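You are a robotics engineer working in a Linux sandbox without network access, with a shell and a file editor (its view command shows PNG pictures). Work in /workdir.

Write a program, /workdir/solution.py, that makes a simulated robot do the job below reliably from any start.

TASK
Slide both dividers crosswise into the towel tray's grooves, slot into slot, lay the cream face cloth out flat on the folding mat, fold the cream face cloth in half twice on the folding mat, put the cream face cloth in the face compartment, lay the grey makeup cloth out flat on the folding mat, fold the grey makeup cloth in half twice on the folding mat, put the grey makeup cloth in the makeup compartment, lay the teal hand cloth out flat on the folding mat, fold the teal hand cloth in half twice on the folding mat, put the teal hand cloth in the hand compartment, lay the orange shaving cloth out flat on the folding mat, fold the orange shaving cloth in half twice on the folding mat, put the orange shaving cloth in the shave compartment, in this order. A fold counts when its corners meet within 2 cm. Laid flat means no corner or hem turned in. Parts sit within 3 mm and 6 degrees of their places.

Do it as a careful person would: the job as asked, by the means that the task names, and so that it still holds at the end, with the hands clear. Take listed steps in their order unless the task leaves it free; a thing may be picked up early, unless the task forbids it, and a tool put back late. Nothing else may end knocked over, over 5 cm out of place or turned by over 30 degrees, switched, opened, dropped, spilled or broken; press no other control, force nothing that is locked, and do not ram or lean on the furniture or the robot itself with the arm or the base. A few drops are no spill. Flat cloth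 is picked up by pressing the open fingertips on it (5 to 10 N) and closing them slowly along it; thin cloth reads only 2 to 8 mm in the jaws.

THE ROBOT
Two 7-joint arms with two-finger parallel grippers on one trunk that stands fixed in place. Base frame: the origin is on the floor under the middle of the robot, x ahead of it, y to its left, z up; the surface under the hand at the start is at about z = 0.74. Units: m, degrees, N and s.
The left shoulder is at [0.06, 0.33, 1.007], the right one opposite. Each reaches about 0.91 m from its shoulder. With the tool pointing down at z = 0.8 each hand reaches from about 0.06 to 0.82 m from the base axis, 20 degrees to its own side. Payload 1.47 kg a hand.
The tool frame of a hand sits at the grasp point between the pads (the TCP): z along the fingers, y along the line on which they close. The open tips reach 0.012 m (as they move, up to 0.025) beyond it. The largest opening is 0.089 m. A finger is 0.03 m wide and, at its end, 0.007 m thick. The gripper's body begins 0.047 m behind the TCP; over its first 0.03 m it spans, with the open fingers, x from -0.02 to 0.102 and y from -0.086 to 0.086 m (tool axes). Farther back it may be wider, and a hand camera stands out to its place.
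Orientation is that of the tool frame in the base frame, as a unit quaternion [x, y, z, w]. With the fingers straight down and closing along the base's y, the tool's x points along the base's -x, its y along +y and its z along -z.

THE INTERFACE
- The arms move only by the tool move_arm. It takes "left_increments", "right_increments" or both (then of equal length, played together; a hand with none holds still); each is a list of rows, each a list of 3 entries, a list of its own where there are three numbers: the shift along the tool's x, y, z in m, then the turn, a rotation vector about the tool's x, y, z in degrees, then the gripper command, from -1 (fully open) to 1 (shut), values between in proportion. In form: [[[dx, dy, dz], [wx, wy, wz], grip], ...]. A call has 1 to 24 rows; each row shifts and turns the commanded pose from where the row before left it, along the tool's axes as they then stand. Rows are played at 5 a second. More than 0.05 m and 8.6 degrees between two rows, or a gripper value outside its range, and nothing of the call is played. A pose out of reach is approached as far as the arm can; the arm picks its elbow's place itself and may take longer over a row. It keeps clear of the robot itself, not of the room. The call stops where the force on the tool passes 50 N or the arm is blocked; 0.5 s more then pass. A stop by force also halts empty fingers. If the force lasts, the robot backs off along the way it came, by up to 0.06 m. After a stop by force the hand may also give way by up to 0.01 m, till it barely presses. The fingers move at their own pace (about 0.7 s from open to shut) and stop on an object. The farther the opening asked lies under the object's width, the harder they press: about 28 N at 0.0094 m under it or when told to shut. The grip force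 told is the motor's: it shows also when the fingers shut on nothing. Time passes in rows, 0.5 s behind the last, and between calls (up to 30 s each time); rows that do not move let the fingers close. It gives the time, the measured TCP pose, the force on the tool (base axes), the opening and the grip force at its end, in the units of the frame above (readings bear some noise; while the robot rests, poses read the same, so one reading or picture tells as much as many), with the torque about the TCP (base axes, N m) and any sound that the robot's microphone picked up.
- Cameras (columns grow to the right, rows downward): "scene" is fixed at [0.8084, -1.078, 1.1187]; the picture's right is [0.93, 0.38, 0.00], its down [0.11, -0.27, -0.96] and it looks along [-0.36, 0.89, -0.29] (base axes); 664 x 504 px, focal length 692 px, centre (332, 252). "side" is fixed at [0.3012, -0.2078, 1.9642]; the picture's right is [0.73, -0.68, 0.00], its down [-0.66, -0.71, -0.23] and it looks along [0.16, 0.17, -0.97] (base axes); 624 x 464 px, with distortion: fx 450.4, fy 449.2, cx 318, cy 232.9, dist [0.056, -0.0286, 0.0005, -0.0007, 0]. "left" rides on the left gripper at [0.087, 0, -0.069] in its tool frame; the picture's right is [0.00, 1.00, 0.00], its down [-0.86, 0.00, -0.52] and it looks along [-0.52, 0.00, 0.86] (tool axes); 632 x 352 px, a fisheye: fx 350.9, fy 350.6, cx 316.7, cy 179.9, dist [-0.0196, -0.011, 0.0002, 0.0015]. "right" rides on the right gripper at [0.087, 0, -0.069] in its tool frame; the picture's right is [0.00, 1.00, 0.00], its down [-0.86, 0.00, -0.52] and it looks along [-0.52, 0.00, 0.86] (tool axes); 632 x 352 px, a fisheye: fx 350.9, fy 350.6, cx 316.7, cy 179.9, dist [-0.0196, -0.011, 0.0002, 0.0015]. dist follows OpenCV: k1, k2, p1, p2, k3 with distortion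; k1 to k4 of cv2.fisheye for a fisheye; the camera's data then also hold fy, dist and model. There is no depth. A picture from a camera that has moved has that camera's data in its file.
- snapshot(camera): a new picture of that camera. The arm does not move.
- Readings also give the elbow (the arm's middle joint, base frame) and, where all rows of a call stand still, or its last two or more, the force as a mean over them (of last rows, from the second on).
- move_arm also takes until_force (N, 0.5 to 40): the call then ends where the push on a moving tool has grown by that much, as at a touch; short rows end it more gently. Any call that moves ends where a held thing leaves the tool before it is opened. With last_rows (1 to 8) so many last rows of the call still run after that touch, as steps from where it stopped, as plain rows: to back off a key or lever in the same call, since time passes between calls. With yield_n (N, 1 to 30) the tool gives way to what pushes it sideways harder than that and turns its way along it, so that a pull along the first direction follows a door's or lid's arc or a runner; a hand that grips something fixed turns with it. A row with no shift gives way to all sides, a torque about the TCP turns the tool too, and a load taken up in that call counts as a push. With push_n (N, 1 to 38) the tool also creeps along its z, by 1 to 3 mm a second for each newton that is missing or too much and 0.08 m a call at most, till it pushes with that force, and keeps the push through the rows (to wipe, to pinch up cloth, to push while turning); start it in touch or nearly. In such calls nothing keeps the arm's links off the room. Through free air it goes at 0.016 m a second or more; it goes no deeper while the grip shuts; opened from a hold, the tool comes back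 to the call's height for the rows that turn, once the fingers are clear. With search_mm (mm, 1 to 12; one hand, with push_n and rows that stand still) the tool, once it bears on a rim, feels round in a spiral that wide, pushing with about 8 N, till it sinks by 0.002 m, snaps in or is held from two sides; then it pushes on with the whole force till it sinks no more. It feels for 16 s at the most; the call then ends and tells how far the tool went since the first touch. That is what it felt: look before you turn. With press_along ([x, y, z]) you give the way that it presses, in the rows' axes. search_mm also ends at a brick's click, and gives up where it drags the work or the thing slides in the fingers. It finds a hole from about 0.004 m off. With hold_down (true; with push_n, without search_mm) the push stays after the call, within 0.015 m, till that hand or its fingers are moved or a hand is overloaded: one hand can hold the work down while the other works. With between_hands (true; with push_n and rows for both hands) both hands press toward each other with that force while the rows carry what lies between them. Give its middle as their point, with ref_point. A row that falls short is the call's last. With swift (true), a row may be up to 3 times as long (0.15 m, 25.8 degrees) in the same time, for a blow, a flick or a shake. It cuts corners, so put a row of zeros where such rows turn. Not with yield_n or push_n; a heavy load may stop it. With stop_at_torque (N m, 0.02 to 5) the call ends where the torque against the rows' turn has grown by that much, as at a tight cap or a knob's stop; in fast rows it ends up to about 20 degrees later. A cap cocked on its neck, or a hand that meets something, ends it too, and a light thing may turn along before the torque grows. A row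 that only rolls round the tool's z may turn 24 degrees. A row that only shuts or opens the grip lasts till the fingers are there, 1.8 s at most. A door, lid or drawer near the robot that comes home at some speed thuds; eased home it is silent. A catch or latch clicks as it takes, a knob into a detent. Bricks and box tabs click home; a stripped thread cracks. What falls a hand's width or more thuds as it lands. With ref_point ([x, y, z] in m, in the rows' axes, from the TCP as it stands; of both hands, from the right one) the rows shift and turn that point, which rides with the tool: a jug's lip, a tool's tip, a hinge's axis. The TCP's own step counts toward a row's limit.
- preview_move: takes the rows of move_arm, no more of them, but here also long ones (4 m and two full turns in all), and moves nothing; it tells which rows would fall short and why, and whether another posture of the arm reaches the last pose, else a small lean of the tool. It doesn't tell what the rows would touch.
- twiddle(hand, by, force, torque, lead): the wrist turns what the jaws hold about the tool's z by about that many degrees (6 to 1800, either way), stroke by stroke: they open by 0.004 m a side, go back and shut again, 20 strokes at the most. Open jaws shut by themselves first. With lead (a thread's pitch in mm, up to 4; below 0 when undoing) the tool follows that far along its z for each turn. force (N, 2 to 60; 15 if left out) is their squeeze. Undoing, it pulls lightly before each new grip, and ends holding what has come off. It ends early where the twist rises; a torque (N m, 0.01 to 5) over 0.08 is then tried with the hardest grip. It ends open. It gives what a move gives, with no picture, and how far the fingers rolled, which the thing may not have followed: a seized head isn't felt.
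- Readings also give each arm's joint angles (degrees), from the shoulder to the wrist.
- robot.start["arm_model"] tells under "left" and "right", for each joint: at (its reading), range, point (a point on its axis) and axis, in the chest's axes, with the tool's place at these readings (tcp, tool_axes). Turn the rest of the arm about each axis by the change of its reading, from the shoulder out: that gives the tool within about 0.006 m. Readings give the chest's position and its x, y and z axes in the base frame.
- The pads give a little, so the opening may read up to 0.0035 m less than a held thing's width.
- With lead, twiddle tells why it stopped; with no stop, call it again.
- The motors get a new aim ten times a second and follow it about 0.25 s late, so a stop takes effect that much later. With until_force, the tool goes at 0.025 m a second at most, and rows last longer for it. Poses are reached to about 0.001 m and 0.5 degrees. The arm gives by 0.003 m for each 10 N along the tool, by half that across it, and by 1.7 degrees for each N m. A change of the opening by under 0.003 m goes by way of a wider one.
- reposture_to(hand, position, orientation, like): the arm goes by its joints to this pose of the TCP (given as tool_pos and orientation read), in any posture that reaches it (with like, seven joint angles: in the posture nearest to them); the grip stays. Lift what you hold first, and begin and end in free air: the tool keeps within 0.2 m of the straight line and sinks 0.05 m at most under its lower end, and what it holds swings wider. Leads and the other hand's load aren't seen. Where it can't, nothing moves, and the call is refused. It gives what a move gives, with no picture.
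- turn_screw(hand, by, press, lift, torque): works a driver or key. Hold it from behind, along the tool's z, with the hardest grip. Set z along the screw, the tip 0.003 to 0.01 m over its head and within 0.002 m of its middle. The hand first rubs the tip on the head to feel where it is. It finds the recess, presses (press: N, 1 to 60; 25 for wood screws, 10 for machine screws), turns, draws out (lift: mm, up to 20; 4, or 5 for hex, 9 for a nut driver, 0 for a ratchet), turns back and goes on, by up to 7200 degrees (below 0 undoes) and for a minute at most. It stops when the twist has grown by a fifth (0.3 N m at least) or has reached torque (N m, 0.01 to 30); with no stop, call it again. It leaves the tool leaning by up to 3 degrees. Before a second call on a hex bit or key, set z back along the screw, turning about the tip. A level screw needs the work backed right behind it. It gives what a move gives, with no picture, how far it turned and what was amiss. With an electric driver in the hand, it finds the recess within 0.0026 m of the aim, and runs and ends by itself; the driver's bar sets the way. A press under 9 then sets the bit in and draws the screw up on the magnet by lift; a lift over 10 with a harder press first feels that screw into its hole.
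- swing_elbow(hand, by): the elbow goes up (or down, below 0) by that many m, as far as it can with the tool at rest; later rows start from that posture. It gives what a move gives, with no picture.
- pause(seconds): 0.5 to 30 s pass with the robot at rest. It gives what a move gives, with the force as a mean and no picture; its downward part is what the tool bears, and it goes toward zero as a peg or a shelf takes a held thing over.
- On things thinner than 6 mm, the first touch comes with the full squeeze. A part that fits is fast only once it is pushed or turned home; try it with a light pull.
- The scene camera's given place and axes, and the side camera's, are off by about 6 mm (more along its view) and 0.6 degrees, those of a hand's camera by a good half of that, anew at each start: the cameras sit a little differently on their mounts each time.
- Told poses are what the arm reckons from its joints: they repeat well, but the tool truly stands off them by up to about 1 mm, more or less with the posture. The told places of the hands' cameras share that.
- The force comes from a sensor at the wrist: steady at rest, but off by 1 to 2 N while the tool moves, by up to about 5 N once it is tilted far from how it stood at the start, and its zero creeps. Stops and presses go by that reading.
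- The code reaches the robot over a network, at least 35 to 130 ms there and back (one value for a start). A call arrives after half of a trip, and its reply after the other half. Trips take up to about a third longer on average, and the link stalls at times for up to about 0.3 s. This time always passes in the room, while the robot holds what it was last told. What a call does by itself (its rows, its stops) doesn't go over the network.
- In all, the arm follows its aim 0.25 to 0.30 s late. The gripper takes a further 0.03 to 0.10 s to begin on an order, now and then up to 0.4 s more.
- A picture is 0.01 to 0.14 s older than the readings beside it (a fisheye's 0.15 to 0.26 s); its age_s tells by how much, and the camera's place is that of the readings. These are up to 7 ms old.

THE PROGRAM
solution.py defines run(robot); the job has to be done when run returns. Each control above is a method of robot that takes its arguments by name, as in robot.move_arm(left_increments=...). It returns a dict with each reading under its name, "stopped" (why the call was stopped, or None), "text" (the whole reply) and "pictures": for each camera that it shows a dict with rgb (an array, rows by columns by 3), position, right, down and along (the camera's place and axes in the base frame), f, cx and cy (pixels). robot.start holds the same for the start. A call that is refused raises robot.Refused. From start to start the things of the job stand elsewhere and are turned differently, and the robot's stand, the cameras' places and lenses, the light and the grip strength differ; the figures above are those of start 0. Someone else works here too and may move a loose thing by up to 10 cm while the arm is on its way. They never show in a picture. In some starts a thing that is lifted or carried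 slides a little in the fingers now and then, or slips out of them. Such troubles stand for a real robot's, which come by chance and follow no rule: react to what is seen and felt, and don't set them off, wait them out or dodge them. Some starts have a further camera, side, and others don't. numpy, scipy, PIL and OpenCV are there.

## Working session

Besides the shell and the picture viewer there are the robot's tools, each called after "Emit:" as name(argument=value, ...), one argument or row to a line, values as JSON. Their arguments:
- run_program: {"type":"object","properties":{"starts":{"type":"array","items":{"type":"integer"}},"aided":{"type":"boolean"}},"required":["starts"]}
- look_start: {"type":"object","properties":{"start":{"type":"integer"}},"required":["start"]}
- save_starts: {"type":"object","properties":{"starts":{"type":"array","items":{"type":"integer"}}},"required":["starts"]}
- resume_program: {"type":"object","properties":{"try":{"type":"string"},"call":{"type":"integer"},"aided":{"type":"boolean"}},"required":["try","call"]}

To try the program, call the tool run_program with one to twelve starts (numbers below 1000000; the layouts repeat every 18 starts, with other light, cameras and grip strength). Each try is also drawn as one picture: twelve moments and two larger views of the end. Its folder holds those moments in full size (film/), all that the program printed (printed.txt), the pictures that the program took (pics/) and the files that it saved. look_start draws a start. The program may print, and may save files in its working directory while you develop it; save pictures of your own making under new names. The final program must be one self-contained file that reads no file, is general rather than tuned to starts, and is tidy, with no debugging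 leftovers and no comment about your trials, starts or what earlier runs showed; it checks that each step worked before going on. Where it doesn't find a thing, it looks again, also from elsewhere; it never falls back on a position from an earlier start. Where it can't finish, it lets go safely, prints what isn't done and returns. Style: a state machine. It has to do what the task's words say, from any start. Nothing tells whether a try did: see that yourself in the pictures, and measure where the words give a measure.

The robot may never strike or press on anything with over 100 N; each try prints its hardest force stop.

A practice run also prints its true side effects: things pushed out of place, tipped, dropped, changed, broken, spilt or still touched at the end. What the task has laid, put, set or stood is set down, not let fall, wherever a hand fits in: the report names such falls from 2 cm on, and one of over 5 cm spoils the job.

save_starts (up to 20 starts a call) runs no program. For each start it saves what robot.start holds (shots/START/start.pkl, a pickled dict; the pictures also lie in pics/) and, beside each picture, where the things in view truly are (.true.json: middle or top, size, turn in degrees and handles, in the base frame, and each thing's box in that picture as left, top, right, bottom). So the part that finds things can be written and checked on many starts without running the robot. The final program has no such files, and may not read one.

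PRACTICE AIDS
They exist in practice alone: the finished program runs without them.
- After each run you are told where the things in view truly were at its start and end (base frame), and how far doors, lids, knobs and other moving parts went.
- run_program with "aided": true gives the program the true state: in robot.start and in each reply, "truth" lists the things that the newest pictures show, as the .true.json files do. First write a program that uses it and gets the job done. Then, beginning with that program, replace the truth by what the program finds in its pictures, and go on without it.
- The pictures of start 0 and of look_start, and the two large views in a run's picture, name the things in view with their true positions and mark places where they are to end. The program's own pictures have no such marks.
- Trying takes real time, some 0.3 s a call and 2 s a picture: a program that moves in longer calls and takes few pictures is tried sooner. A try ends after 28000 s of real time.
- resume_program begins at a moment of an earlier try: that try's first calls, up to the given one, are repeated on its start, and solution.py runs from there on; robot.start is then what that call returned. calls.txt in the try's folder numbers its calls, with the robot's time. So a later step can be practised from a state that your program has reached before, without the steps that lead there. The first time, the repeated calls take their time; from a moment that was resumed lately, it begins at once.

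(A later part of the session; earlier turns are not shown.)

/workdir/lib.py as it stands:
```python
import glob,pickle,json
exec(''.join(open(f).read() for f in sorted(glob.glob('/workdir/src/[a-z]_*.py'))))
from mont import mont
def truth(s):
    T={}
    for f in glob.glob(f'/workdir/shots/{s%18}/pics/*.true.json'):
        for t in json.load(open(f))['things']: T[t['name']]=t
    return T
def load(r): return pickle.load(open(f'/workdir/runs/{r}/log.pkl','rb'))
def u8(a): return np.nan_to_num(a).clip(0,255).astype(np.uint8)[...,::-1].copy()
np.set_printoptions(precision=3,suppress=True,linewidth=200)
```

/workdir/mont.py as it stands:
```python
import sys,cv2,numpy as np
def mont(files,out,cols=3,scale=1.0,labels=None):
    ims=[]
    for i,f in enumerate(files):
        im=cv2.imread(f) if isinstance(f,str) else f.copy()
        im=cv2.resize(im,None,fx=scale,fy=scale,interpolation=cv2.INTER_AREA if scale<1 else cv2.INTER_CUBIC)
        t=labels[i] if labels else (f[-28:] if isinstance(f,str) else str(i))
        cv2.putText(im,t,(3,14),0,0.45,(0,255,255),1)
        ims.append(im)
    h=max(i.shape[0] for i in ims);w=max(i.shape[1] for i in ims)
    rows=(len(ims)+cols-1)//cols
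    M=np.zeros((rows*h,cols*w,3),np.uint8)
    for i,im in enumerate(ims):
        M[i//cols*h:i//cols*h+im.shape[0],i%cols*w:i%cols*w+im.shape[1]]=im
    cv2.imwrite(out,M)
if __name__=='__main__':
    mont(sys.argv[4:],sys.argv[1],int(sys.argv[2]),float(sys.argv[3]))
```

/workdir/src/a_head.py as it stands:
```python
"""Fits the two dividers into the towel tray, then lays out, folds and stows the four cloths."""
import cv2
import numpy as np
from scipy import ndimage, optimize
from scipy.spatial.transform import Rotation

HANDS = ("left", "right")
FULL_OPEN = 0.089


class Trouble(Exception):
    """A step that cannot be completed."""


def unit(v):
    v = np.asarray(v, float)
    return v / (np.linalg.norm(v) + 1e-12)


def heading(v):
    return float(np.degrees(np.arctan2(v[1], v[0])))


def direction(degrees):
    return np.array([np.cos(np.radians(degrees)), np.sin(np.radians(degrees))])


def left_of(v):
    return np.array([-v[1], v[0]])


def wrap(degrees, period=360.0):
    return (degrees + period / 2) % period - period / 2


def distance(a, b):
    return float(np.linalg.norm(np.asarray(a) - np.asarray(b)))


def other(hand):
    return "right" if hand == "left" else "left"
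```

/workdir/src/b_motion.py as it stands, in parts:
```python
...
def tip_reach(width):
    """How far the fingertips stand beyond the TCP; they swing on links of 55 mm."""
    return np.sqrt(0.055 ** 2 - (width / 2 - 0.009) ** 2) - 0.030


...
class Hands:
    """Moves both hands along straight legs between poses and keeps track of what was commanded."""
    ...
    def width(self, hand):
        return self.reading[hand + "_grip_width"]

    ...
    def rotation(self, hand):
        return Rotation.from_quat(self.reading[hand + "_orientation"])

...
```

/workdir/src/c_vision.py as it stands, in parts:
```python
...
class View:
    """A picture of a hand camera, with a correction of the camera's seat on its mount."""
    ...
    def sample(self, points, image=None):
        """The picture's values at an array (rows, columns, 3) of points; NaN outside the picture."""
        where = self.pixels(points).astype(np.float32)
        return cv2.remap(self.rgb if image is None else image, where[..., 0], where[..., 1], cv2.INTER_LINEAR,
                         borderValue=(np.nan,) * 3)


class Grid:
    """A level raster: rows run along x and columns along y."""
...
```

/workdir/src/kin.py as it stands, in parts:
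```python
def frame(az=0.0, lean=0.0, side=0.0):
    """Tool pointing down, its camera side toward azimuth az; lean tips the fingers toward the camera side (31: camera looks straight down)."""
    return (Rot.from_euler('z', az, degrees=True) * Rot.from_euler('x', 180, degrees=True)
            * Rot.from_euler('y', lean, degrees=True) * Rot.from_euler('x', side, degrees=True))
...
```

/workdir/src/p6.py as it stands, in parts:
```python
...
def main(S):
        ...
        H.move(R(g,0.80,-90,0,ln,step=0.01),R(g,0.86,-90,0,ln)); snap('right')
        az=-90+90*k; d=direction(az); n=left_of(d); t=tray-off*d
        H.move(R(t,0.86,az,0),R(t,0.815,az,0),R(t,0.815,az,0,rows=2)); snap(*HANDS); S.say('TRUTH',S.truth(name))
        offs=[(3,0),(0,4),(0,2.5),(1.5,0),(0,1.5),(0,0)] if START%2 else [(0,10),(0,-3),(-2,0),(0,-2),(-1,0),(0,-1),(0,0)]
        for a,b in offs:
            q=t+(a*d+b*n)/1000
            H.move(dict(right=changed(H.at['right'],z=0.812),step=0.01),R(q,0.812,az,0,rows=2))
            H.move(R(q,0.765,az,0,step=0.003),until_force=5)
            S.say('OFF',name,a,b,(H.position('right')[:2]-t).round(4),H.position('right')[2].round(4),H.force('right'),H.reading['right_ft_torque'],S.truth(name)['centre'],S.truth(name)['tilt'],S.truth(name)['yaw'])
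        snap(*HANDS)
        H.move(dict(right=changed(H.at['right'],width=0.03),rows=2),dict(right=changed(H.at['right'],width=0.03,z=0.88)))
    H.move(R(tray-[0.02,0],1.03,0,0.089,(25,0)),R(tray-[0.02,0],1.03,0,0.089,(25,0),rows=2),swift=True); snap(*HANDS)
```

View /workdir/v/a.png

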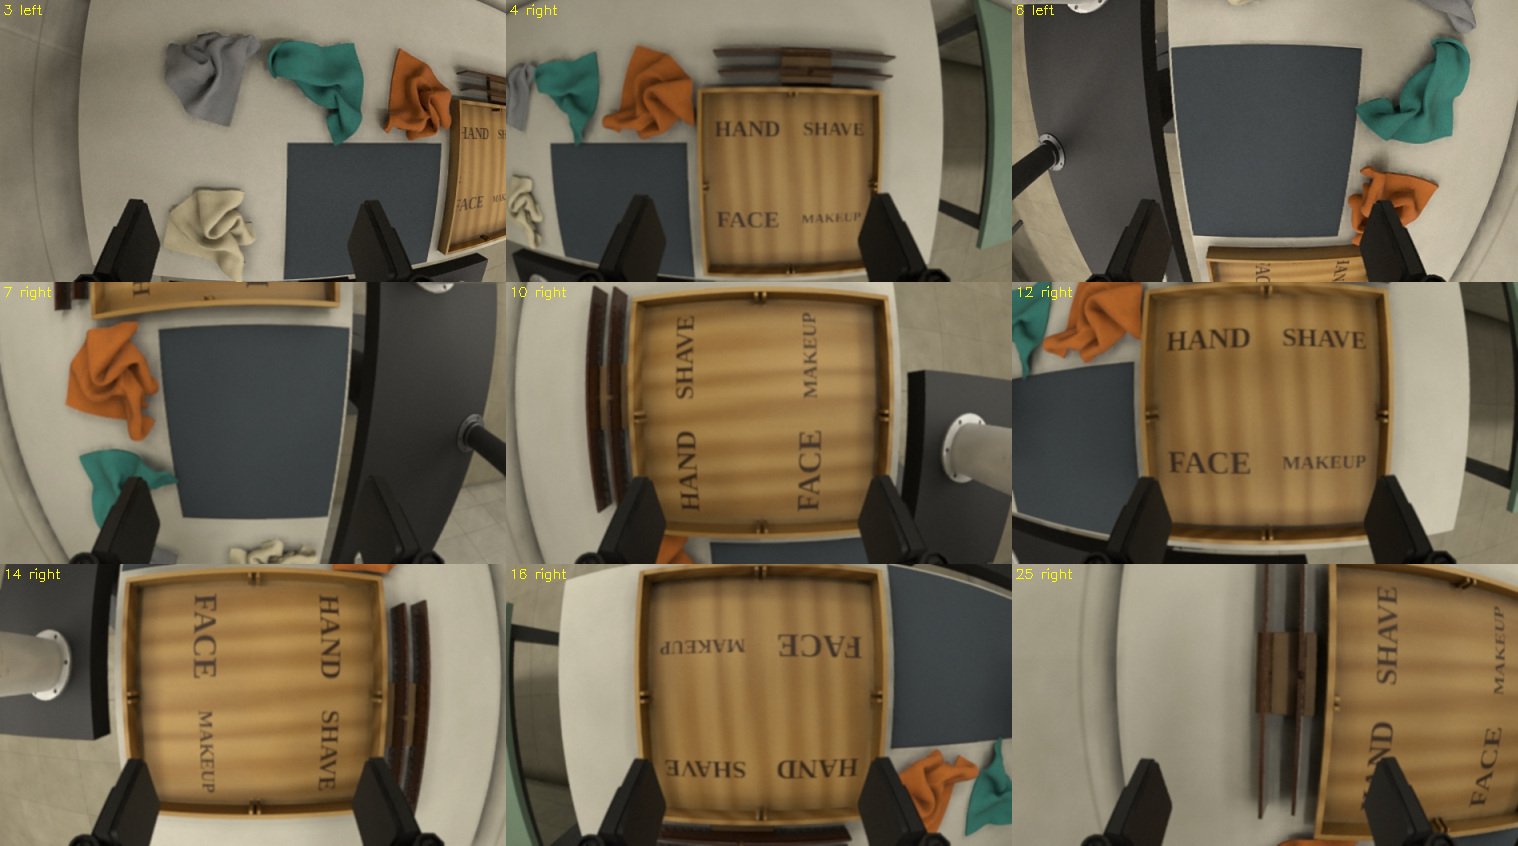

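```bash
cd /workdir; cat > t4.py <<'E'
from lib import *
for s in (0,3,8,9,10,11):
    L=load(f'010_start{s}'); T=truth(s); mat=np.array(T['folding mat']['top'][:2])
    out=[]
    for i in (3,6,17,4,7,10,12,14,16):
        (h,p),=L[i][2]['pictures'].items(); v=View(p)
        def med(c,half):
            a=v.sample(Grid(c,half,.743,.002).points).reshape(-1,3); a=a[~np.isnan(a[:,0])]
            return (np.median(a,0).round().astype(int).tolist(), round(float(np.std(a[:,0]-a[:,1])),1)) if len(a)>20 else None
        out.append(f"{i}{h[0]} {med(mat+[0.05,-0.14],0.02)} {med(mat+[0.1,0.23],0.015)} mean{v.rgb.mean():.0f}")
    print(s,*out[:6],sep='\n  ')
E
python t4.py
```

```text
0
  3l ([55, 60, 63], 0.5) ([166, 163, 147], 0.6) mean100
  6l ([63, 69, 72], 0.5) ([154, 150, 132], 0.6) mean91
  17l ([59, 65, 67], 0.5) None mean66
  4r ([50, 54, 56], 1.3) ([154, 149, 133], 1.0) mean90
  7r ([47, 51, 53], 1.3) ([119, 114, 100], 1.1) mean68
  10r ([44, 48, 50], 1.1) None mean79
3
  3l ([60, 63, 64], 0.8) ([178, 169, 150], 0.9) mean108
  6l ([68, 72, 73], 0.8) ([170, 161, 140], 0.8) mean100
  17l ([64, 68, 69], 0.8) None mean70
  4r ([53, 57, 57], 0.6) ([160, 154, 136], 0.4) mean96
  7r ([60, 64, 65], 0.5) ([151, 144, 124], 0.7) mean87
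  10r ([52, 56, 56], 0.6) None mean97
8
  3l ([60, 62, 62], 0.5) ([179, 166, 144], 0.7) mean101
  6l ([64, 66, 66], 0.7) ([161, 149, 126], 0.6) mean90
  17l ([61, 63, 63], 0.6) None mean70
  4r ([56, 56, 56], 0.7) ([174, 158, 136], 0.7) mean99
  7r ([59, 60, 59], 0.6) ([156, 140, 118], 0.9) mean82
  10r ([52, 53, 53], 0.6) None mean87
9
  3l ([57, 63, 66], 0.9) ([150, 148, 134], 1.0) mean96
  6l ([49, 54, 56], 0.8) ([139, 137, 122], 0.9) mean81
  17l ([57, 64, 67], 1.0) None mean67
  4r ([51, 57, 62], 0.6) ([141, 142, 130], 0.7) mean93
  7r ([47, 53, 56], 0.6) ([130, 130, 118], 0.6) mean78
  10r ([46, 53, 57], 0.5) None mean81
10
  3l ([65, 67, 67], 0.8) ([184, 173, 152], 1.0) mean112
  6l ([70, 73, 72], 0.9) ([164, 153, 131], 1.0) mean94
  17l ([69, 72, 72], 0.9) None mean75
  4r ([55, 58, 58], 0.5) ([163, 154, 133], 0.6) mean98
  7r ([57, 60, 60], 0.5) ([140, 131, 110], 0.6) mean81
  10r ([56, 58, 58], 0.5) None mean100
11
  3l ([55, 61, 66], 3.8) ([164, 165, 159], 0.9) mean109
  6l ([51, 58, 64], 0.9) ([141, 142, 134], 1.0) mean91
  17l ([56, 64, 71], 1.0) None mean70
  4r ([58, 62, 66], 0.5) ([156, 148, 136], 0.6) mean102
  7r ([56, 59, 63], 0.6) ([152, 144, 130], 0.7) mean90
  10r ([59, 62, 67], 0.6) None mean92
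```

```bash
cd /workdir; cat > t4.py <<'E'
from lib import *
def white(p):
    a=p['rgb'].reshape(-1,3).astype(float); l=a.min(1); return np.median(a[l>np.percentile(l,80)],0)
def tones(rgb,w):
    r,g,b=np.moveaxis(np.log((cv2.GaussianBlur(rgb.astype(np.float32),(0,0),0.7)+4)/(w+4)),-1,0)
    return np.dstack([(r+g+b)/3,r-g,(r+g)/2-b])
ims=[]
for run,i0,i in (('010_start11',3,3),('010_start8',3,3),('006_start0',3,11)):
    L=load(run); (h,p0),=L[i0][2]['pictures'].items(); (h,p),=L[i][2]['pictures'].items()
    w=white(p0); t=tones(p['rgb'],w); print(w)
    g=lambda a:np.dstack([a.clip(0,255).astype(np.uint8)]*3)
    ims+=[u8(p['rgb']),g(128+t[...,1]*900),g(128+t[...,2]*600)]
mont(ims,'v/a.png',3,0.8,['']*9)
E
python t4.py
```

```text
[164. 166. 158.]
[167. 154. 130.]
[169. 162. 136.]
```

View /workdir/v/a.png

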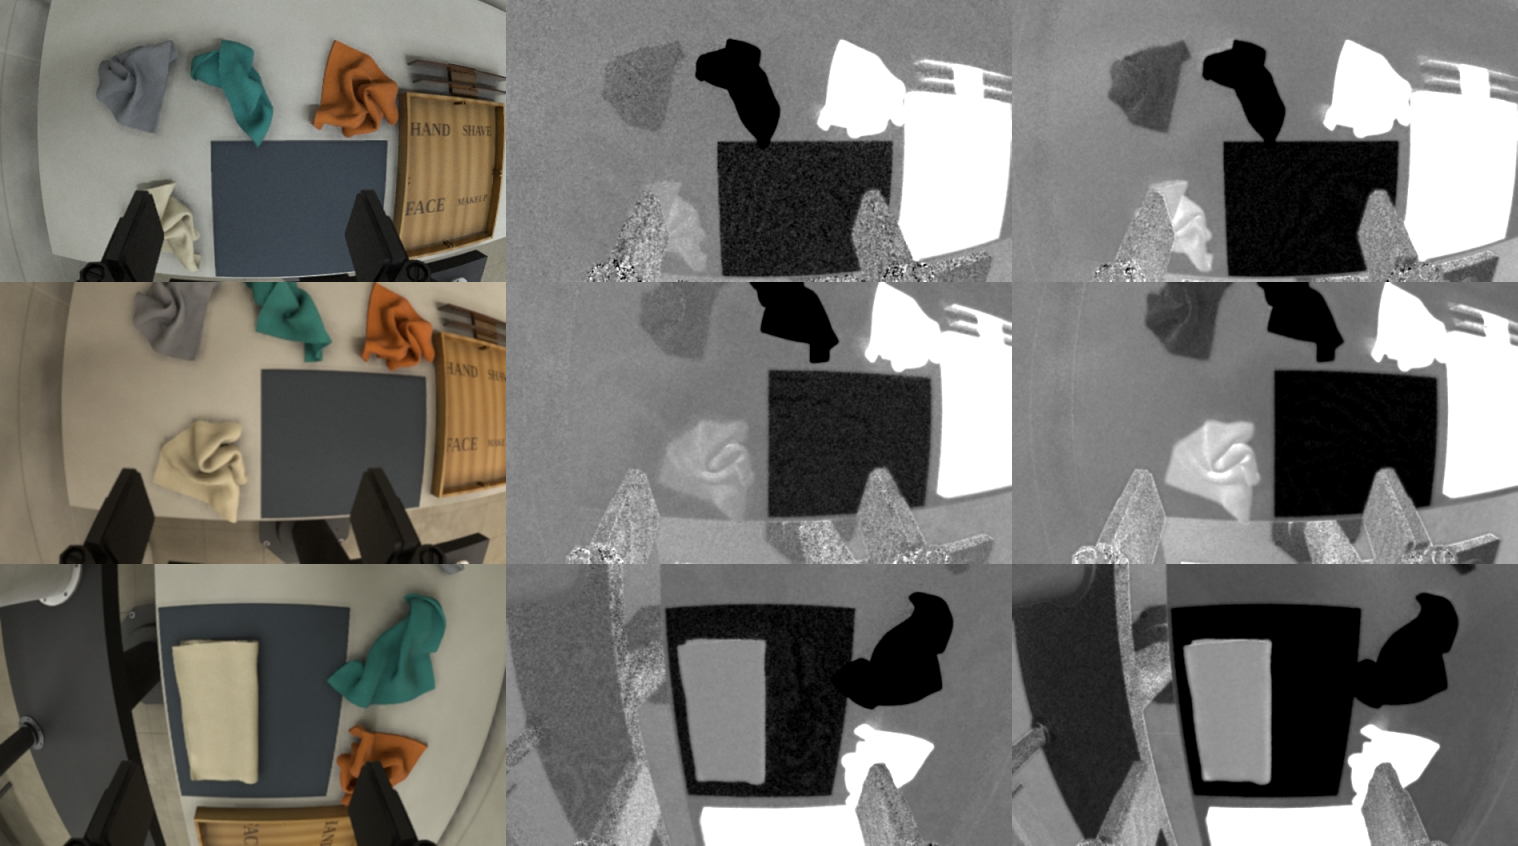

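```bash
cd /workdir; cat > src/c_vision.py <<'E'
# ---------------------------------------------------------------- cameras

class Slab:
    """A level rectangle: its centre, its yaw in degrees, its half sizes and the height of its top."""

    def __init__(self, centre, yaw, half, z):
        self.centre, self.yaw, self.half, self.z = np.array(centre, float), float(yaw), np.array(half, float), z
        self.axes = np.array([direction(yaw), direction(yaw + 90)])

    def at(self, *local):
        return self.centre + np.squeeze(local) @ self.axes

    def local(self, xy):
        return (np.asarray(xy) - self.centre) @ self.axes.T

    def outside(self, xy):
        """How far points lie outside; negative inside."""
        return (np.abs(self.local(xy)) - self.half).max(-1)

    def placed(self, x, y, yaw):
        return Slab((x, y), yaw, self.half, self.z)


class Grid:
    """A level raster: rows run along the yaw's direction and columns to its left."""

    def __init__(self, centre, half, z, cell=0.001, yaw=0.0):
        self.frame, self.cell = Slab(centre, yaw, np.broadcast_to(half, 2), z), cell
        shape = np.round(2 * self.frame.half / cell).astype(int) + 1
        self.xy = self.frame.at(np.stack(np.indices(shape), -1) * cell - self.frame.half)
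        self.points = np.dstack([self.xy, np.full(shape, z)])

    def disc(self, diameter):
        return cv2.getStructuringElement(cv2.MORPH_ELLIPSE, (int(diameter / self.cell) | 1,) * 2)

    def blob(self, mask, thinnest):
        """The largest part of a mask, without holes and without streaks thinner than the given width."""
        parts, count = ndimage.label(cv2.morphologyEx(mask.astype(np.uint8), cv2.MORPH_OPEN, self.disc(thinnest)))
        if count == 0:
            return np.zeros_like(mask)
        core = parts == 1 + np.argmax(np.bincount(parts.ravel())[1:])
        return ndimage.binary_fill_holes(mask & (cv2.dilate(core.astype(np.uint8), self.disc(thinnest)) > 0))

    def area(self, mask):
        return mask.sum() * self.cell ** 2

    def outline(self, mask):
        """The border of a mask's largest part: points 1 mm apart, counter-clockwise."""
        contours = cv2.findContours(mask.astype(np.uint8), cv2.RETR_EXTERNAL, cv2.CHAIN_APPROX_NONE)[0]
        columns, rows = max(contours, key=cv2.contourArea)[:, 0].T
        points = ndimage.gaussian_filter1d(self.xy[rows, columns], 1.5, axis=0, mode="wrap")
        if cv2.contourArea(points.astype(np.float32), True) < 0:
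            points = points[::-1]
        points = np.vstack([points, points[:1]])
        way = np.r_[0, np.cumsum(np.linalg.norm(np.diff(points, axis=0), axis=1))]
        return np.column_stack([np.interp(np.arange(0, way[-1], 0.001), way, c) for c in points.T])


class View:
    """A picture of a hand camera, with the table's colour and a correction of the camera's seat on its mount."""

    def __init__(self, picture, white, mount):
        self.picture = picture
        self.focal = np.array([picture["f"], picture["fy"]])
        self.centre = np.array([picture["cx"], picture["cy"]])
        self.told = Rotation.from_matrix(np.column_stack([picture[k] for k in ("right", "down", "along")]))
        self.seat(mount)
        self.rgb = ((picture["rgb"] + 4.0) / (white + 4.0)).astype(np.float32)

    def seat(self, mount):
        self.place = self.picture["position"] + self.told.apply(mount[:3])
        self.axes = (self.told * Rotation.from_rotvec(mount[3:])).as_matrix()

    def hide(self, points):
        """Blanks what lies behind the convex body of these points."""
        if ((points - self.place) @ self.axes[:, 2]).max() > 0:
            mask = np.zeros(self.rgb.shape[:2], np.uint8)
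            cv2.fillConvexPoly(mask, cv2.convexHull(self.pixels(points).round().astype(np.int32)), 1)
            self.rgb[mask > 0] = np.nan

    def bend(self, angle):
        return angle * np.polyval(np.r_[self.picture["dist"][::-1], 1], angle ** 2)

    def pixels(self, points):
        local = (np.asarray(points) - self.place) @ self.axes
        radius = np.hypot(local[..., 0], local[..., 1]) + 1e-12
        angle = np.minimum(np.arctan2(radius, local[..., 2]), 1.4)
        return local[..., :2] * (self.bend(angle) / radius)[..., None] * self.focal + self.centre

    def rays(self, pixels):
        flat = (np.asarray(pixels) - self.centre) / self.focal
        bent = np.linalg.norm(flat, axis=-1) + 1e-12
        angle = bent
        for _ in range(8):
            angle = angle + bent - self.bend(angle)
        return np.concatenate([flat * (np.sin(angle) / bent)[..., None], np.cos(angle)[..., None]], -1) @ self.axes.T

    def on_plane(self, pixels, z):
        rays = self.rays(pixels)
        return self.place[:2] + rays[..., :2] * ((z - self.place[2]) / rays[..., 2])[..., None]

    def sample(self, points):
        """Colours relative to the table's at an array (rows, columns, 3) of points; NaN where unseen."""
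        where = self.pixels(points).astype(np.float32)
        return cv2.remap(self.rgb, where[..., 0], where[..., 1], cv2.INTER_LINEAR, borderValue=(np.nan,) * 3)


def tones(rgb):
    """Log brightness, red over green, and yellow over blue."""
    r, g, b = np.moveaxis(np.log(rgb), -1, 0)
    return np.stack([(r + g + b) / 3, r - g, (r + g) / 2 - b], -1)


def shows(rgb, *names):
    """Where the colours are nearest to one of the named surfaces."""
    misfit = (((tones(rgb)[..., None, :] - np.float32(list(TONES.values()))) * np.float32([0.05, 1, 1])) ** 2).sum(-1)
    return np.isin(misfit.argmin(-1), [list(TONES).index(name) for name in names]) & np.isfinite(rgb[..., 0])


def peak(values):
    """The index of each row's maximum, between whole numbers."""
    index = np.nan_to_num(values[:, 1:-1], nan=-np.inf).argmax(1) + 1
    a, b, c = (values[np.arange(len(values)), index + k] for k in (-1, 0, 1))
    return index + np.clip(np.nan_to_num(0.5 * (a - c) / (a - 2 * b + c - 1e-12)), -1, 1)


def border_pixels(view, slab, name, reach):
    """Where the borders of a dark slab on the table show in a view: (axis, sign, pixels) for each side."""
    sides, across = [], np.arange(-reach - 0.005, reach + 0.005, 0.0005)
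    for axis, sign in ((0, 1), (0, -1), (1, 1), (1, -1)):
        if slab.z > TABLE_Z + 0.01 and sign * slab.local(view.place[:2])[axis] > slab.half[axis] - 0.02:
            continue
        out = sign * slab.axes[axis]
        feet = slab.centre + out * slab.half[axis] + np.outer(
            np.linspace(-0.92, 0.92, 30) * slab.half[1 - axis], slab.axes[1 - axis])
        rgb = np.mean([view.sample(lifted(feet[:, None] + across[:, None] * out + shift * left_of(out), slab.z))
                       for shift in (-0.003, -0.001, 0.001, 0.003)], 0)
        index = 10 + peak(ndimage.gaussian_filter1d(rgb[..., 2], 1.5, axis=1, order=1)[:, 10:-10])
        rows, whole = np.arange(len(feet)), index.round().astype(int)
        inner, outer = rgb[rows, whole - 7], rgb[rows, whole + 7]
        good = shows(inner, name) & shows(outer, "table", "cream") & (outer[:, 2] > 1.4 * inner[:, 2])
        points = feet + np.outer(across[0] + 0.0005 * index, out)
        sides.append((axis, sign, view.pixels(lifted(points[good], slab.z))))
    return sides


def border_misfit(view, slab, sides):
    return np.concatenate([sign * slab.local(view.on_plane(pixels, slab.z))[:, axis] - slab.half[axis]
                           for axis, sign, pixels in sides])


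E
python - <<'E'
s=open('/workdir/src/a_head.py').read()
s=s.replace('''FULL_OPEN = 0.089
''','''FULL_OPEN = 0.089
TABLE_Z, MAT_Z, FLOOR_Z, RIM_Z, DIVIDER_Z = 0.740, 0.743, 0.745, 0.780, 0.789

# Colours relative to the table: log brightness, red over green, yellow over blue.
TONES = {
    "table": (-0.10, 0.00, 0.005), "mat": (-0.80, -0.11, -0.20), "tray": (-0.45, 0.22, 0.50),
    "cream": (-0.10, 0.03, 0.12), "grey": (-0.45, -0.025, -0.095), "teal": (-0.55, -0.67, -0.36),
    "orange": (-0.75, 0.53, 0.80),
}
''')
s=s.replace('''def other(hand)''','''def lifted(xy, z):
    return np.concatenate([xy, np.full(np.shape(xy)[:-1] + (1,), z)], -1)


def other(hand)''')
open('/workdir/src/a_head.py','w').write(s)
E
cat > t4.py <<'E'
from lib import *
import sys
def white(p):
    a=p['rgb'].reshape(-1,3).astype(float); l=a.min(1); return np.median(a[l>np.percentile(l,80)],0)
for idx in ([3,6,17,4,7,10,12,14,16],[3,6,4,7,12],[3,6,4,7,10,12]):
  print(idx)
  for s in (0,3,8,9,10,11):
    L=load(f'010_start{s}'); T=truth(s); mat=np.array(T['folding mat']['top'][:2])
    W={h:white(L[i][2]['pictures'][h]) for h,i in (('left',3),('right',4))}
    V=[(h,View(p,W[h],np.zeros(6))) for i in idx for h,p in L[i][2]['pictures'].items()]
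    S=dict(mat=Slab(mat+.003,1,(.149,.184),.743),tray=Slab(mat+[.062,-.388],-1,(.186,.176),.78))
    x=np.r_[np.zeros(12),S['mat'].centre,0,S['tray'].centre,0,0,0]
    def put(x):
        for h,v in V: v.seat(x[:6] if h=='left' else x[6:12])
        return dict(mat=Slab(x[12:14],x[14],np.array((.149,.184))+x[18],.743),tray=Slab(x[15:17],x[17],np.array((.186,.176))+x[19],.78))
    for reach in (.015,.004):
        S=put(x); B=[(v,n,border_pixels(v,S[n],n,reach)) for h,v in V for n in S]
        def f(x):
            S=put(x); return np.r_[np.concatenate([border_misfit(v,S[n],b) for v,n,b in B]),x[:12]*np.tile([.3,.3,.3,.17,.17,.17],2),x[18:]*2]
        r=optimize.least_squares(f,x,loss='soft_l1',f_scale=.0005,x_scale=np.r_[np.ones(14),200,1,1,200,1,1]*.001); x=r.x
    print(s,len(r.fun),'med %.2f'%(np.median(abs(r.fun))*1e3),(x[:12]*1e3).round(1),'mat',((x[12:14]-mat)*1e3).round(1),x[14].round(2),'tray',((x[15:17]-mat-[.065,-.39])*1e3).round(1),x[17].round(2),(x[18:]*1e3).round(1))
E
time python t4.py
```

```text
[3, 6, 17, 4, 7, 10, 12, 14, 16]
0 841 med 0.30 [ 1.4 -0.6  0.9 -3.1 -0.4 -2.2  0.2 -1.3  1.4 -5.6 -6.2  1. ] mat [ 0.6 -1.1] -0.11 tray [-0.1 -1.4] -0.13 [0.8 0.7]
3 813 med 0.24 [ 0.1 -2.5 -2.7  1.2 -0.4 -3.6  0.3  1.7 -1.7  5.6 -5.4  6. ] mat [ 0.1 -0.6] -0.17 tray [-1.3 -0.1] -0.15 [ 0.5 -0.1]
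8 817 med 0.23 [ 0.3  4.5  1.5 -0.6  5.4 -0.8  0.   0.5  3.5 -0.8  3.8 -2.9] mat [-0.4 -0.4] -0.05 tray [-1.1  0.8] -0.09 [ 0.4 -0. ]
9 986 med 0.30 [-1.9  1.1 -2.4 -2.4  5.  -2.2  2.9  0.6 -0.9  1.4  1.8 -1.1] mat [ 0.7 -1.5] 0.09 tray [ 1.1 -1.4] 0.03 [1.1 0.7]
10 815 med 0.32 [  0.8  -0.3   1.6  -1.9  -3.1   3.5   3.5  -2.2  -1.7 -12.4  -4.5   3.9] mat [0.5 0.7] -0.05 tray [0.8 1.3] -0.05 [0.8 0.5]
11 915 med 0.25 [-2.2  2.1 -8.7 -0.8  6.8  0.6  1.7  1.4  3.3 -7.7 -2.6  0.7] mat [ 0.3 -0.1] 0.22 tray [1. 1.] 0.11 [0.7 0.3]
[3, 6, 4, 7, 12]
0 553 med 0.28 [ 2.6  0.1 -2.2 -0.6 -4.3  2.5  1.2  0.8 -0.3 -5.1 -6.4  4.1] mat [-0.2 -0.2] -0.35 tray [-1.8 -2.3] -0.32 [1.5 1.6]
3 513 med 0.24 [ 0.6 -3.4 -4.6  1.6 -2.3  2.6  0.3  3.8 -3.4  5.9 -4.5 10.2] mat [-0.4  0.6] -0.45 tray [-3.3 -0.3] -0.4 [1. 1.]
8 519 med 0.16 [-0.1  5.4 -1.9  1.5  3.5  3.   1.7  1.3  1.5 -2.   3.2 -1.6] mat [-1.6  0.4] -0.18 tray [-2.7 -0.7] -0.19 [1.3 0.9]
9 642 med 0.28 [-1.6  3.1 -1.2  1.4  5.6 -2.2  1.2  0.4  0.2  1.4  3.  -0.7] mat [ 1.4 -1.7] 0.1 tray [ 1.8 -0.3] -0.09 [0.6 0.5]
10 521 med 0.33 [ 0.7 -0.5 -1.6  0.6 -4.2  9.3  4.2  1.6 -4.1 -8.8 -4.8  8.4] mat [-0.1  2.3] -0.35 tray [-1.   0.7] -0.34 [1.6 2. ]
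11 623 med 0.24 [ -2.6   2.4 -10.    0.2   6.5   1.6   2.1   2.2   2.4  -7.3  -2.5   1.6] mat [0.  0.4] 0.15 tray [0.6 0.6] 0.04 [1.1 0.8]
[3, 6, 4, 7, 10, 12]
0 635 med 0.32 [ 4.5  1.   0.7 -0.3 -5.6 -1.1 -0.2 -1.4  1.9 -5.9 -6.   1.4] mat [ 0.9 -1.1] -0.19 tray [ 0.1 -1.1] -0.12 [0.6 0.6]
3 583 med 0.26 [ 0.1 -2.5 -3.5  1.  -0.9 -3.5  0.7  1.4 -2.6  5.2 -5.1  5. ] mat [-0.3 -0.8] -0.14 tray [-1.4 -0.5] -0.12 [0.8 0.2]
8 601 med 0.24 [ 0.4  7.9 -0.2  5.5  4.6 -1.   0.5 -0.   3.2 -1.8  3.5 -3.1] mat [-0.6 -0.4] -0.06 tray [-1.2  0.7] -0.09 [0.6 0.2]
9 744 med 0.27 [-1.7  2.7 -2.1  0.5  5.1 -2.5  1.7  0.7 -0.6  1.7  3.  -1.1] mat [ 1.1 -1.7] 0.1 tray [ 1.7 -0.8] 0.03 [0.9 0.8]
10 610 med 0.34 [  0.5   0.2   0.5  -0.6  -2.7   3.9   3.5  -1.6  -2.3 -11.7  -4.1   4. ] mat [0.4 1. ] -0.07 tray [0.9 1.3] -0.05 [1. 1.]
11 697 med 0.23 [-2.2  3.  -8.3  0.6  6.9  0.1  1.3  1.4  3.7 -7.8 -2.4  1.1] mat [ 0.5 -0.1] 0.22 tray [1.2 1.3] 0.13 [0.5 0.2]
real	0m41.473s
user	1m0.774s
sys	0m0.328s
```

```bash
cd /workdir; cat > t5.py <<'E'
from lib import *
import sys
L=load(sys.argv[1]); h=sys.argv[2]
P=R=None
for i,(n,kw,r) in enumerate(L[:int(sys.argv[3])]):
    if h+'_tool_pos' not in r: continue
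    p=np.array(r[h+'_tool_pos']); q=Rotation.from_quat(r[h+'_orientation'])
    if n=='reposture_to' and kw['hand']==h: P=np.array(kw['position']); R=Rotation.from_quat(kw['orientation'])
    if P is None: P,R=p,q
    if h+'_increments' in kw:
        for d,w,g in kw[h+'_increments']: P=P+R.apply(d); R=R*Rotation.from_rotvec(w,degrees=True)
    if n!='snapshot' : print(i,n[:4],len(kw.get(h+'_increments',[])),[k for k in kw if 'incr' not in k and n=='move_arm'],((p-P)*1e3).round(1),(q*R.inv()).as_rotvec(degrees=True).round(2),r[h+'_force'],r[h+'_ft_torque'],'S' if r.get('stopped') else '')
    if r.get('stopped'): P,R=p,q
E
python t5.py 010_start3 right 47
```

```text
0 star 0 [] [0. 0. 0.] [0. 0. 0.] [0.0, 0.0, 0.0] [0.0, 0.0, 0.0] 
1 repo 0 [] [-0.1  0.3  0.1] [-0.03 -0.02  0.11] [-0.6, 0.6, 0.7] [-0.06, -0.05, -0.05] 
2 repo 0 [] [-0.1  0.  -0. ] [-0.06  0.12  0.22] [-0.7, 0.6, 0.7] [-0.05, -0.06, -0.05] 
5 move 8 ['swift'] [-0.3 -0.1 -0.2] [-0.03  0.08 -0.09] [-0.1, 0.9, -0.5] [-0.12, -0.01, 0.02] 
8 move 0 [] [-0.2 -0.4 -0.2] [-0.03  0.08 -0.09] [0.2, 0.8, -0.3] [-0.11, 0.02, 0.02] 
9 move 6 ['swift'] [-0.2 -0.1  0. ] [ 0.09  0.03 -0.25] [0.5, 1.6, -1.0] [-0.24, 0.05, 0.02] 
11 move 8 ['swift'] [-0.5 -0.1 -0.6] [0.11 0.04 0.02] [-0.4, 0.6, 0.5] [-0.05, -0.04, -0.04] 
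13 move 8 ['swift'] [ 0.  -0.4  0.3] [-0.09  0.06  0.1 ] [-0.6, -0.8, 1.0] [0.0, -0.09, -0.07] 
15 move 8 ['swift'] [ 0.1  0.5 -0.1] [ 0.02 -0.04  0.11] [0.1, 0.4, -0.4] [-0.07, 0.05, 0.04] 
18 move 4 ['swift'] [ 0.2 -0.4 -0.2] [-0.11 -0.11 -0.11] [-0.2, 0.5, 0.0] [-0.08, -0.04, 0.0] 
20 move 1 [] [-0.3  0.2  0. ] [-0.11 -0.   -0.11] [0.1, 0.4, 0.0] [-0.06, 0.01, 0.0] 
22 move 3 [] [-0.2 -0.5  0.2] [-0.11 -0.   -0.11] [0.3, 0.2, -0.1] [-0.04, 0.04, 0.0] 
23 move 0 ['swift'] [-0.2 -0.4  0.2] [-0.11 -0.   -0.11] [-0.1, 0.2, 0.1] [-0.03, -0.03, 0.01] 
24 move 16 ['swift'] [ 0.3  0.  -0.8] [-0.2  -0.16 -0.15] [-0.2, 1.6, -0.7] [-0.22, -0.06, 0.01] 
26 move 3 ['swift'] [1.2 1.6 1.8] [-0.08 -0.41  0.16] [0.2, 0.9, 0.7] [-0.1, 0.01, 0.0] 
28 move 13 ['until_force'] [ 0.  -0.4 -0.9] [-0.32 -0.16  0.  ] [-0.1, 0.4, 0.0] [-0.05, -0.03, 0.01] 
30 move 2 [] [-0.3 -0.2 -0.3] [-0.16  0.32  0.  ] [-1.3, 0.3, 0.4] [-0.06, -0.01, -0.01] 
31 move 6 [] [-0.3 -0.5 -0.9] [-0.    0.32  0.  ] [0.1, 0.1, -1.1] [-0.02, 0.01, 0.0] 
33 move 8 [] [ 0.3 -0.3 -0.8] [ 0.08 -0.24  0.  ] [-0.2, 0.2, -0.6] [-0.04, -0.04, 0.01] 
36 move 3 [] [ 0.3 -0.7 -1. ] [ 0.08 -0.24  0.  ] [-0.2, 0.2, -0.4] [-0.03, -0.03, 0.01] 
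37 move 16 ['until_force'] [-0.5 -1.2 37.5] [ 0.08 -0.24  0.  ] [-0.2, 0.3, -0.3] [-0.04, -0.03, 0.01] S
38 move 3 [] [0.6 0.2 0.8] [-0.32  0.16  0.  ] [0.1, 0.2, -0.5] [-0.03, 0.01, 0.01] 
39 move 16 ['until_force'] [ 1.3  0.  38.3] [-0.08  0.24  0.  ] [0.0, 0.5, 0.3] [-0.01, 0.0, 0.05] S
40 move 3 [] [-0.8  1.3 -0.1] [-0.08  0.24 -0.  ] [0.0, 0.3, -0.5] [-0.04, -0.01, 0.01] 
41 move 16 ['until_force'] [-0.8  0.9 38.1] [-0.08  0.24 -0.  ] [-0.6, 0.3, 1.0] [-0.1, -0.02, -0.04] S
42 move 3 [] [-0.3 -0.2  0.2] [-0.24 -0.41 -0.  ] [-0.1, 0.5, -0.7] [-0.09, -0.01, 0.01] 
43 move 16 ['until_force'] [-0.2 -0.3 37.3] [-0.16 -0.32 -0.  ] [-0.4, 0.1, -0.3] [0.0, -0.03, 0.04] S
44 move 3 [] [0.2 0.1 0.6] [-0.16 -0.    0.  ] [0.0, 0.2, -0.6] [-0.04, 0.0, 0.0] 
45 move 16 ['until_force'] [ 0.2 -0.1 38. ] [ 0.08 -0.08  0.  ] [-0.3, 0.6, 1.0] [0.06, 0.02, 0.05] S
46 move 3 [] [ 0.2 -0.2  0.3] [0.16 0.   0.  ] [0.0, 0.2, -0.7] [-0.04, 0.0, 0.01] 
```

```bash
cd /workdir; cat > src/d_eyes.py <<'E'
def gripper_parts(width):
    """Convex bodies, in the tool frame, around the two fingers and the rest of the hand."""
    tip, half = tip_reach(width) + 0.002, width / 2
    finger = [(x, y, z) for depth, ys, z in ((0.013, (half - 0.002, half + 0.010), tip),
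                                             (0.018, (half - 0.002, half + 0.022), tip - 0.035),
                                             (0.022, (half - 0.008, half + 0.045), -0.05))
              for x in (-depth, depth) for y in ys]
    body = [(x, y, z) for x in (-0.05, 0.11) for y in (-0.08, 0.08) for z in (-0.045, -0.35)]
    return np.array(finger), np.array(finger) * [1, -1, 1], np.array(body)


class Eyes:
    """Takes pictures with the hand cameras and keeps the places of the mat and the tray up to date."""

    def __init__(self, robot, hands):
        self.robot, self.hands = robot, hands
        self.white, self.mount = {}, {hand: np.zeros(6) for hand in HANDS}
        self.slabs = {}

    def snap(self, hand):
        picture = self.robot.snapshot(camera=hand)["pictures"][hand]
        if hand not in self.white:
            colours = picture["rgb"].reshape(-1, 3)
            self.white[hand] = np.median(colours[colours.min(1) >= np.percentile(colours.min(1), 80)], 0)
        view = View(picture, self.white[hand], self.mount[hand])
        view.hand = hand
        for owner in HANDS:
            for part in gripper_parts(self.hands.width(owner))[:2 if owner == hand else 3]:
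                view.hide(self.hands.rotation(owner).apply(part) + self.hands.reading[owner + "_tool_pos"])
        return view

    def look(self, *cameras, **poses):
        """Brings the hands to the poses and returns a view for each of the cameras."""
        self.hands.travel(**poses)
        return [self.snap(hand) for hand in cameras]

    def spot(self, name, views):
        """Finds the mat or the tray anywhere on the table."""
        half, z = SLABS[name]
        grid = Grid((0.55, 0.0), (0.45, 0.9), z, 0.003)
        blob = grid.blob(np.any([shows(view.sample(grid.points), name) for view in views], 0), 0.03)
        if grid.area(blob) < 1.2 * np.prod(half):
            return False
        core = cv2.morphologyEx(blob.astype(np.uint8), cv2.MORPH_OPEN, grid.disc(0.2 if name == "tray" else 0.03))
        if not core.any():
            return False
        centre, size, yaw = cv2.minAreaRect(grid.xy[core > 0].astype(np.float32))
        if (size[0] > size[1]) != (half[0] > half[1]):
            yaw += 90
        self.slabs[name] = Slab(centre, wrap(yaw, 180), half, z)
        return self.follow(name, views)

    def follow(self, name, views):
        """Fits the slab to its borders near its last place; tells whether it is there."""
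        slab = self.slabs[name]
        for reach in (0.02, 0.005):
            borders = [(view, border_pixels(view, slab, name, reach)) for view in views]
            if min(sum(len(p) for _, sides in borders for a, _, p in sides if a == axis) for axis in (0, 1)) < 8:
                return False
            fit = optimize.least_squares(
                lambda x: np.concatenate([border_misfit(view, slab.placed(*x), sides) for view, sides in borders]),
                np.r_[slab.centre, slab.yaw], loss="soft_l1", f_scale=0.0005, x_scale=[0.001, 0.001, 0.2])
            slab = slab.placed(*fit.x)
        if np.percentile(np.abs(fit.fun), 70) > 0.004:
            return False
        self.slabs[name] = slab
        return True

    def update(self, name, views):
        return (name in self.slabs and self.follow(name, views)) or self.spot(name, views)

    def calibrate(self, views):
        """Finds how the cameras sit on the hands, so that all views agree on the mat and the tray."""
        def apply(x):
            self.mount = {"left": x[:6], "right": x[6:12]}
            self.slabs = {name: slab.placed(*p) for (name, slab), p in zip(self.slabs.items(), x[12:].reshape(2, 3))}
            for view in views:
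                view.seat(self.mount[view.hand])

        def misfit(x):
            apply(x)
            return np.concatenate([border_misfit(view, self.slabs[name], sides) for view, name, sides in borders]
                                  + [x[:12] * np.tile(np.repeat([0.3, 0.17], 3), 2)])

        x = np.concatenate([self.mount[hand] for hand in HANDS] + [np.r_[s.centre, s.yaw] for s in self.slabs.values()])
        for reach in (0.012, 0.004):
            borders = [(view, name, border_pixels(view, slab, name, reach))
                       for view in views for name, slab in self.slabs.items()]
            x = optimize.least_squares(misfit, x, loss="soft_l1", f_scale=0.0005, ftol=1e-4,
                                       x_scale=np.r_[np.full(12, 0.001), [0.001, 0.001, 0.2] * 2]).x
            apply(x)


def read_labels(view, tray):
    """Which quarter of the tray bears which word, as signs along the tray's axes."""
    def pattern(ink):
        rows, columns = np.nonzero(ink > 0.5)
        if len(rows) < 20:
            raise Trouble("the tray's labels can't be read")
        crop = cv2.resize(ink[rows.min():rows.max() + 1, columns.min():columns.max() + 1], (96, 16),
                          interpolation=cv2.INTER_AREA)
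        crop = cv2.GaussianBlur(crop, (0, 0), 1.5)
        return unit((crop - crop.mean()).ravel()), np.log((np.ptp(columns) + 1) / (np.ptp(rows) + 1))

    words = [pattern(cv2.putText(np.zeros((120, 500), np.uint8), word.upper(), (20, 80), cv2.FONT_HERSHEY_TRIPLEX,
                                 2, 1, 3).astype(np.float32)) for word in COMPARTMENTS.values()]
    quarters, inks = [np.array(q) for q in ((1, 1), (1, -1), (-1, 1), (-1, -1))], []
    for quarter in quarters:
        red = view.sample(Grid(tray.at(quarter * (tray.half / 2 - 0.002)), 0.07, FLOOR_Z, yaw=tray.yaw).points)[..., 0]
        red = np.nan_to_num(red, nan=np.nanmedian(red))[::-1, ::-1].copy()
        ink = 1 - red / cv2.morphologyEx(red, cv2.MORPH_CLOSE, np.ones((11, 11)))
        inks.append(np.clip(ink / np.percentile(ink, 99), 0, 1))
    best = None
    for turn in range(4):
        scores = np.array([[seen @ word - 0.5 * abs(shape - word_shape) for word, word_shape in words]
                           for seen, shape in (pattern(np.rot90(ink, turn)) for ink in inks)])
        order = optimize.linear_sum_assignment(-scores.T)[1]
        total = scores[order, range(4)].sum()
        if best is None or total > best[0]:
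            best = total, order, scores
    return {word: quarters[i] for word, i in zip(COMPARTMENTS.values(), best[1])}, best[2]


E
python - <<'E'
s=open('/workdir/src/a_head.py').read()
s=s.replace('''
# Colours rel''','''SLABS = {"mat": ((0.1495, 0.1845), MAT_Z), "tray": ((0.1865, 0.1765), RIM_Z)}
COMPARTMENTS = {"cream": "face", "grey": "makeup", "teal": "hand", "orange": "shave"}

# Colours rel''')
open('/workdir/src/a_head.py','w').write(s)
E
cat >> lib.py <<'E'
class Replay:
    """Eyes on a logged run"""
    def __init__(s,run):
        s.L=load(run); s.start=s.L[0][2]; s.H=Hands(s); s.E=Eyes(s,s.H)
        try: d=pickle.load(open(f'/workdir/runs/{run}/eyes.pkl','rb')); s.E.white,s.E.mount=d['white'],d['mount']; s.E.slabs={k:Slab(*v) for k,v in d['slabs'].items()}
        except FileNotFoundError: pass
    def snapshot(s,camera): return s.L[s.i][2]
    def view(s,i):
        s.i=i; s.H.reading=[r for n,k,r in s.L[:i+1] if 'left_tool_pos' in r][-1]
        return s.E.snap(list(s.L[i][2]['pictures'])[0])
    def truth(s,i,name):
        for n,k,r in s.L[i::-1]:
            for t in r.get('truth') or []:
                if name in t['name']: return t
def show(rgb): return u8(rgb*170)
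E
cat > t4.py <<'E'
from lib import *
import time
for s in (0,3,8,9,10,11):
    R=Replay(f'010_start{s}'); E=R.E; T=truth(s); mat=np.array(T['folding mat']['top'][:2]); t=time.process_time()
    V=[R.view(3),R.view(4)]
    ok=[E.update(n,V) for n in ('mat','tray')]
    rep=lambda:[(((E.slabs[n].centre-mat-o)*1e3).round(1),round(E.slabs[n].yaw,2)) for n,o in (('mat',0),('tray',[.065,-.39]))]
    print(s,ok,rep(),end=' ')
    V+=[R.view(i) for i in (6,7,10,12)]; E.calibrate(V); print(rep(),round(time.process_time()-t,1))
    q,sc=read_labels(V[-1],E.slabs['tray']); print({k:v.tolist() for k,v in q.items()},sc.round(2).tolist())
mont([show(V[0].rgb),show(V[3].rgb),show(R.view(27).rgb),show(R.view(34).rgb)],'v/a.png',2,0.7)
E
python t4.py
```

```text
0 [True, True] [(array([1.4, 0.4]), -0.13), (array([ 5.4, -4.4]), 0.34)] [(array([ 1. , -1.2]), -0.19), (array([ 0.3, -1. ]), -0.13)] 2.6
{'face': [-1, 1], 'makeup': [-1, -1], 'hand': [1, 1], 'shave': [1, -1]} [[0.2, -0.13, 0.68, -0.23], [-0.14, -0.13, -0.04, 0.58], [0.57, -0.13, 0.25, 0.15], [-0.38, 0.41, -0.39, -0.44]]
3 [True, False] [(array([-3.2,  0.5]), -0.09), (array([19.8, 17.7]), -9.16)] [(array([ 0. , -0.4]), -0.24), (array([-0.2,  0.8]), -0.51)] 2.5
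{'face': [-1, 1], 'makeup': [-1, -1], 'hand': [1, 1], 'shave': [1, -1]} [[0.2, -0.1, 0.68, -0.22], [-0.15, -0.11, -0.05, 0.59], [0.56, -0.11, 0.25, 0.17], [-0.45, -0.64, -0.58, -0.63]]
8 [True, True] [(array([3.2, 3. ]), -0.03), (array([4.6, 2.6]), 0.24)] [(array([-0.6, -0.6]), -0.01), (array([-0.9,  0.7]), -0.08)] 2.7
{'face': [-1, 1], 'makeup': [-1, -1], 'hand': [1, 1], 'shave': [1, -1]} [[0.19, -0.12, 0.71, -0.24], [-0.14, -0.18, -0.03, 0.55], [0.7, -0.05, 0.36, 0.12], [-0.4, 0.35, -0.37, -0.46]]
9 [True, True] [(array([2.8, 0.6]), 0.04), (array([4.5, 3.9]), -0.55)] [(array([ 1.3, -1.9]), 0.11), (array([ 2. , -0.6]), -0.03)] 3.0
{'face': [-1, 1], 'makeup': [-1, -1], 'hand': [1, 1], 'shave': [1, -1]} [[0.21, -0.1, 0.71, -0.24], [-0.1, -0.24, 0.01, 0.56], [0.68, -0.06, 0.35, 0.12], [-0.41, 0.27, -0.39, -0.44]]
10 [True, False] [(array([3.1, 1.4]), 0.29), (array([13. , 30.3]), -1.51)] [(array([0.5, 0.7]), -0.12), (array([  1.4, 109.5]), -0.19)] 2.2
{'face': [1, 1], 'makeup': [-1, 1], 'hand': [-1, -1], 'shave': [1, -1]} [[-0.44, -0.84, -0.6, -0.55], [-0.16, -0.2, -0.15, 0.15], [-0.57, -0.8, -0.7, -0.64], [0.12, -0.1, 0.1, 0.13]]
11 [True, False] [(array([5.4, 0.5]), 0.29), (array([34.5, 15.4]), -1.97)] [(array([ 0.4, -0.2]), 0.26), (array([34.8,  1.2]), 0.21)] 2.4
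{'face': [-1, 1], 'makeup': [-1, -1], 'hand': [1, 1], 'shave': [1, -1]} [[0.22, -0.11, 0.73, -0.23], [-0.08, -0.22, 0.01, 0.57], [0.75, -0.06, 0.39, 0.09], [-0.39, 0.33, -0.37, -0.44]]
```

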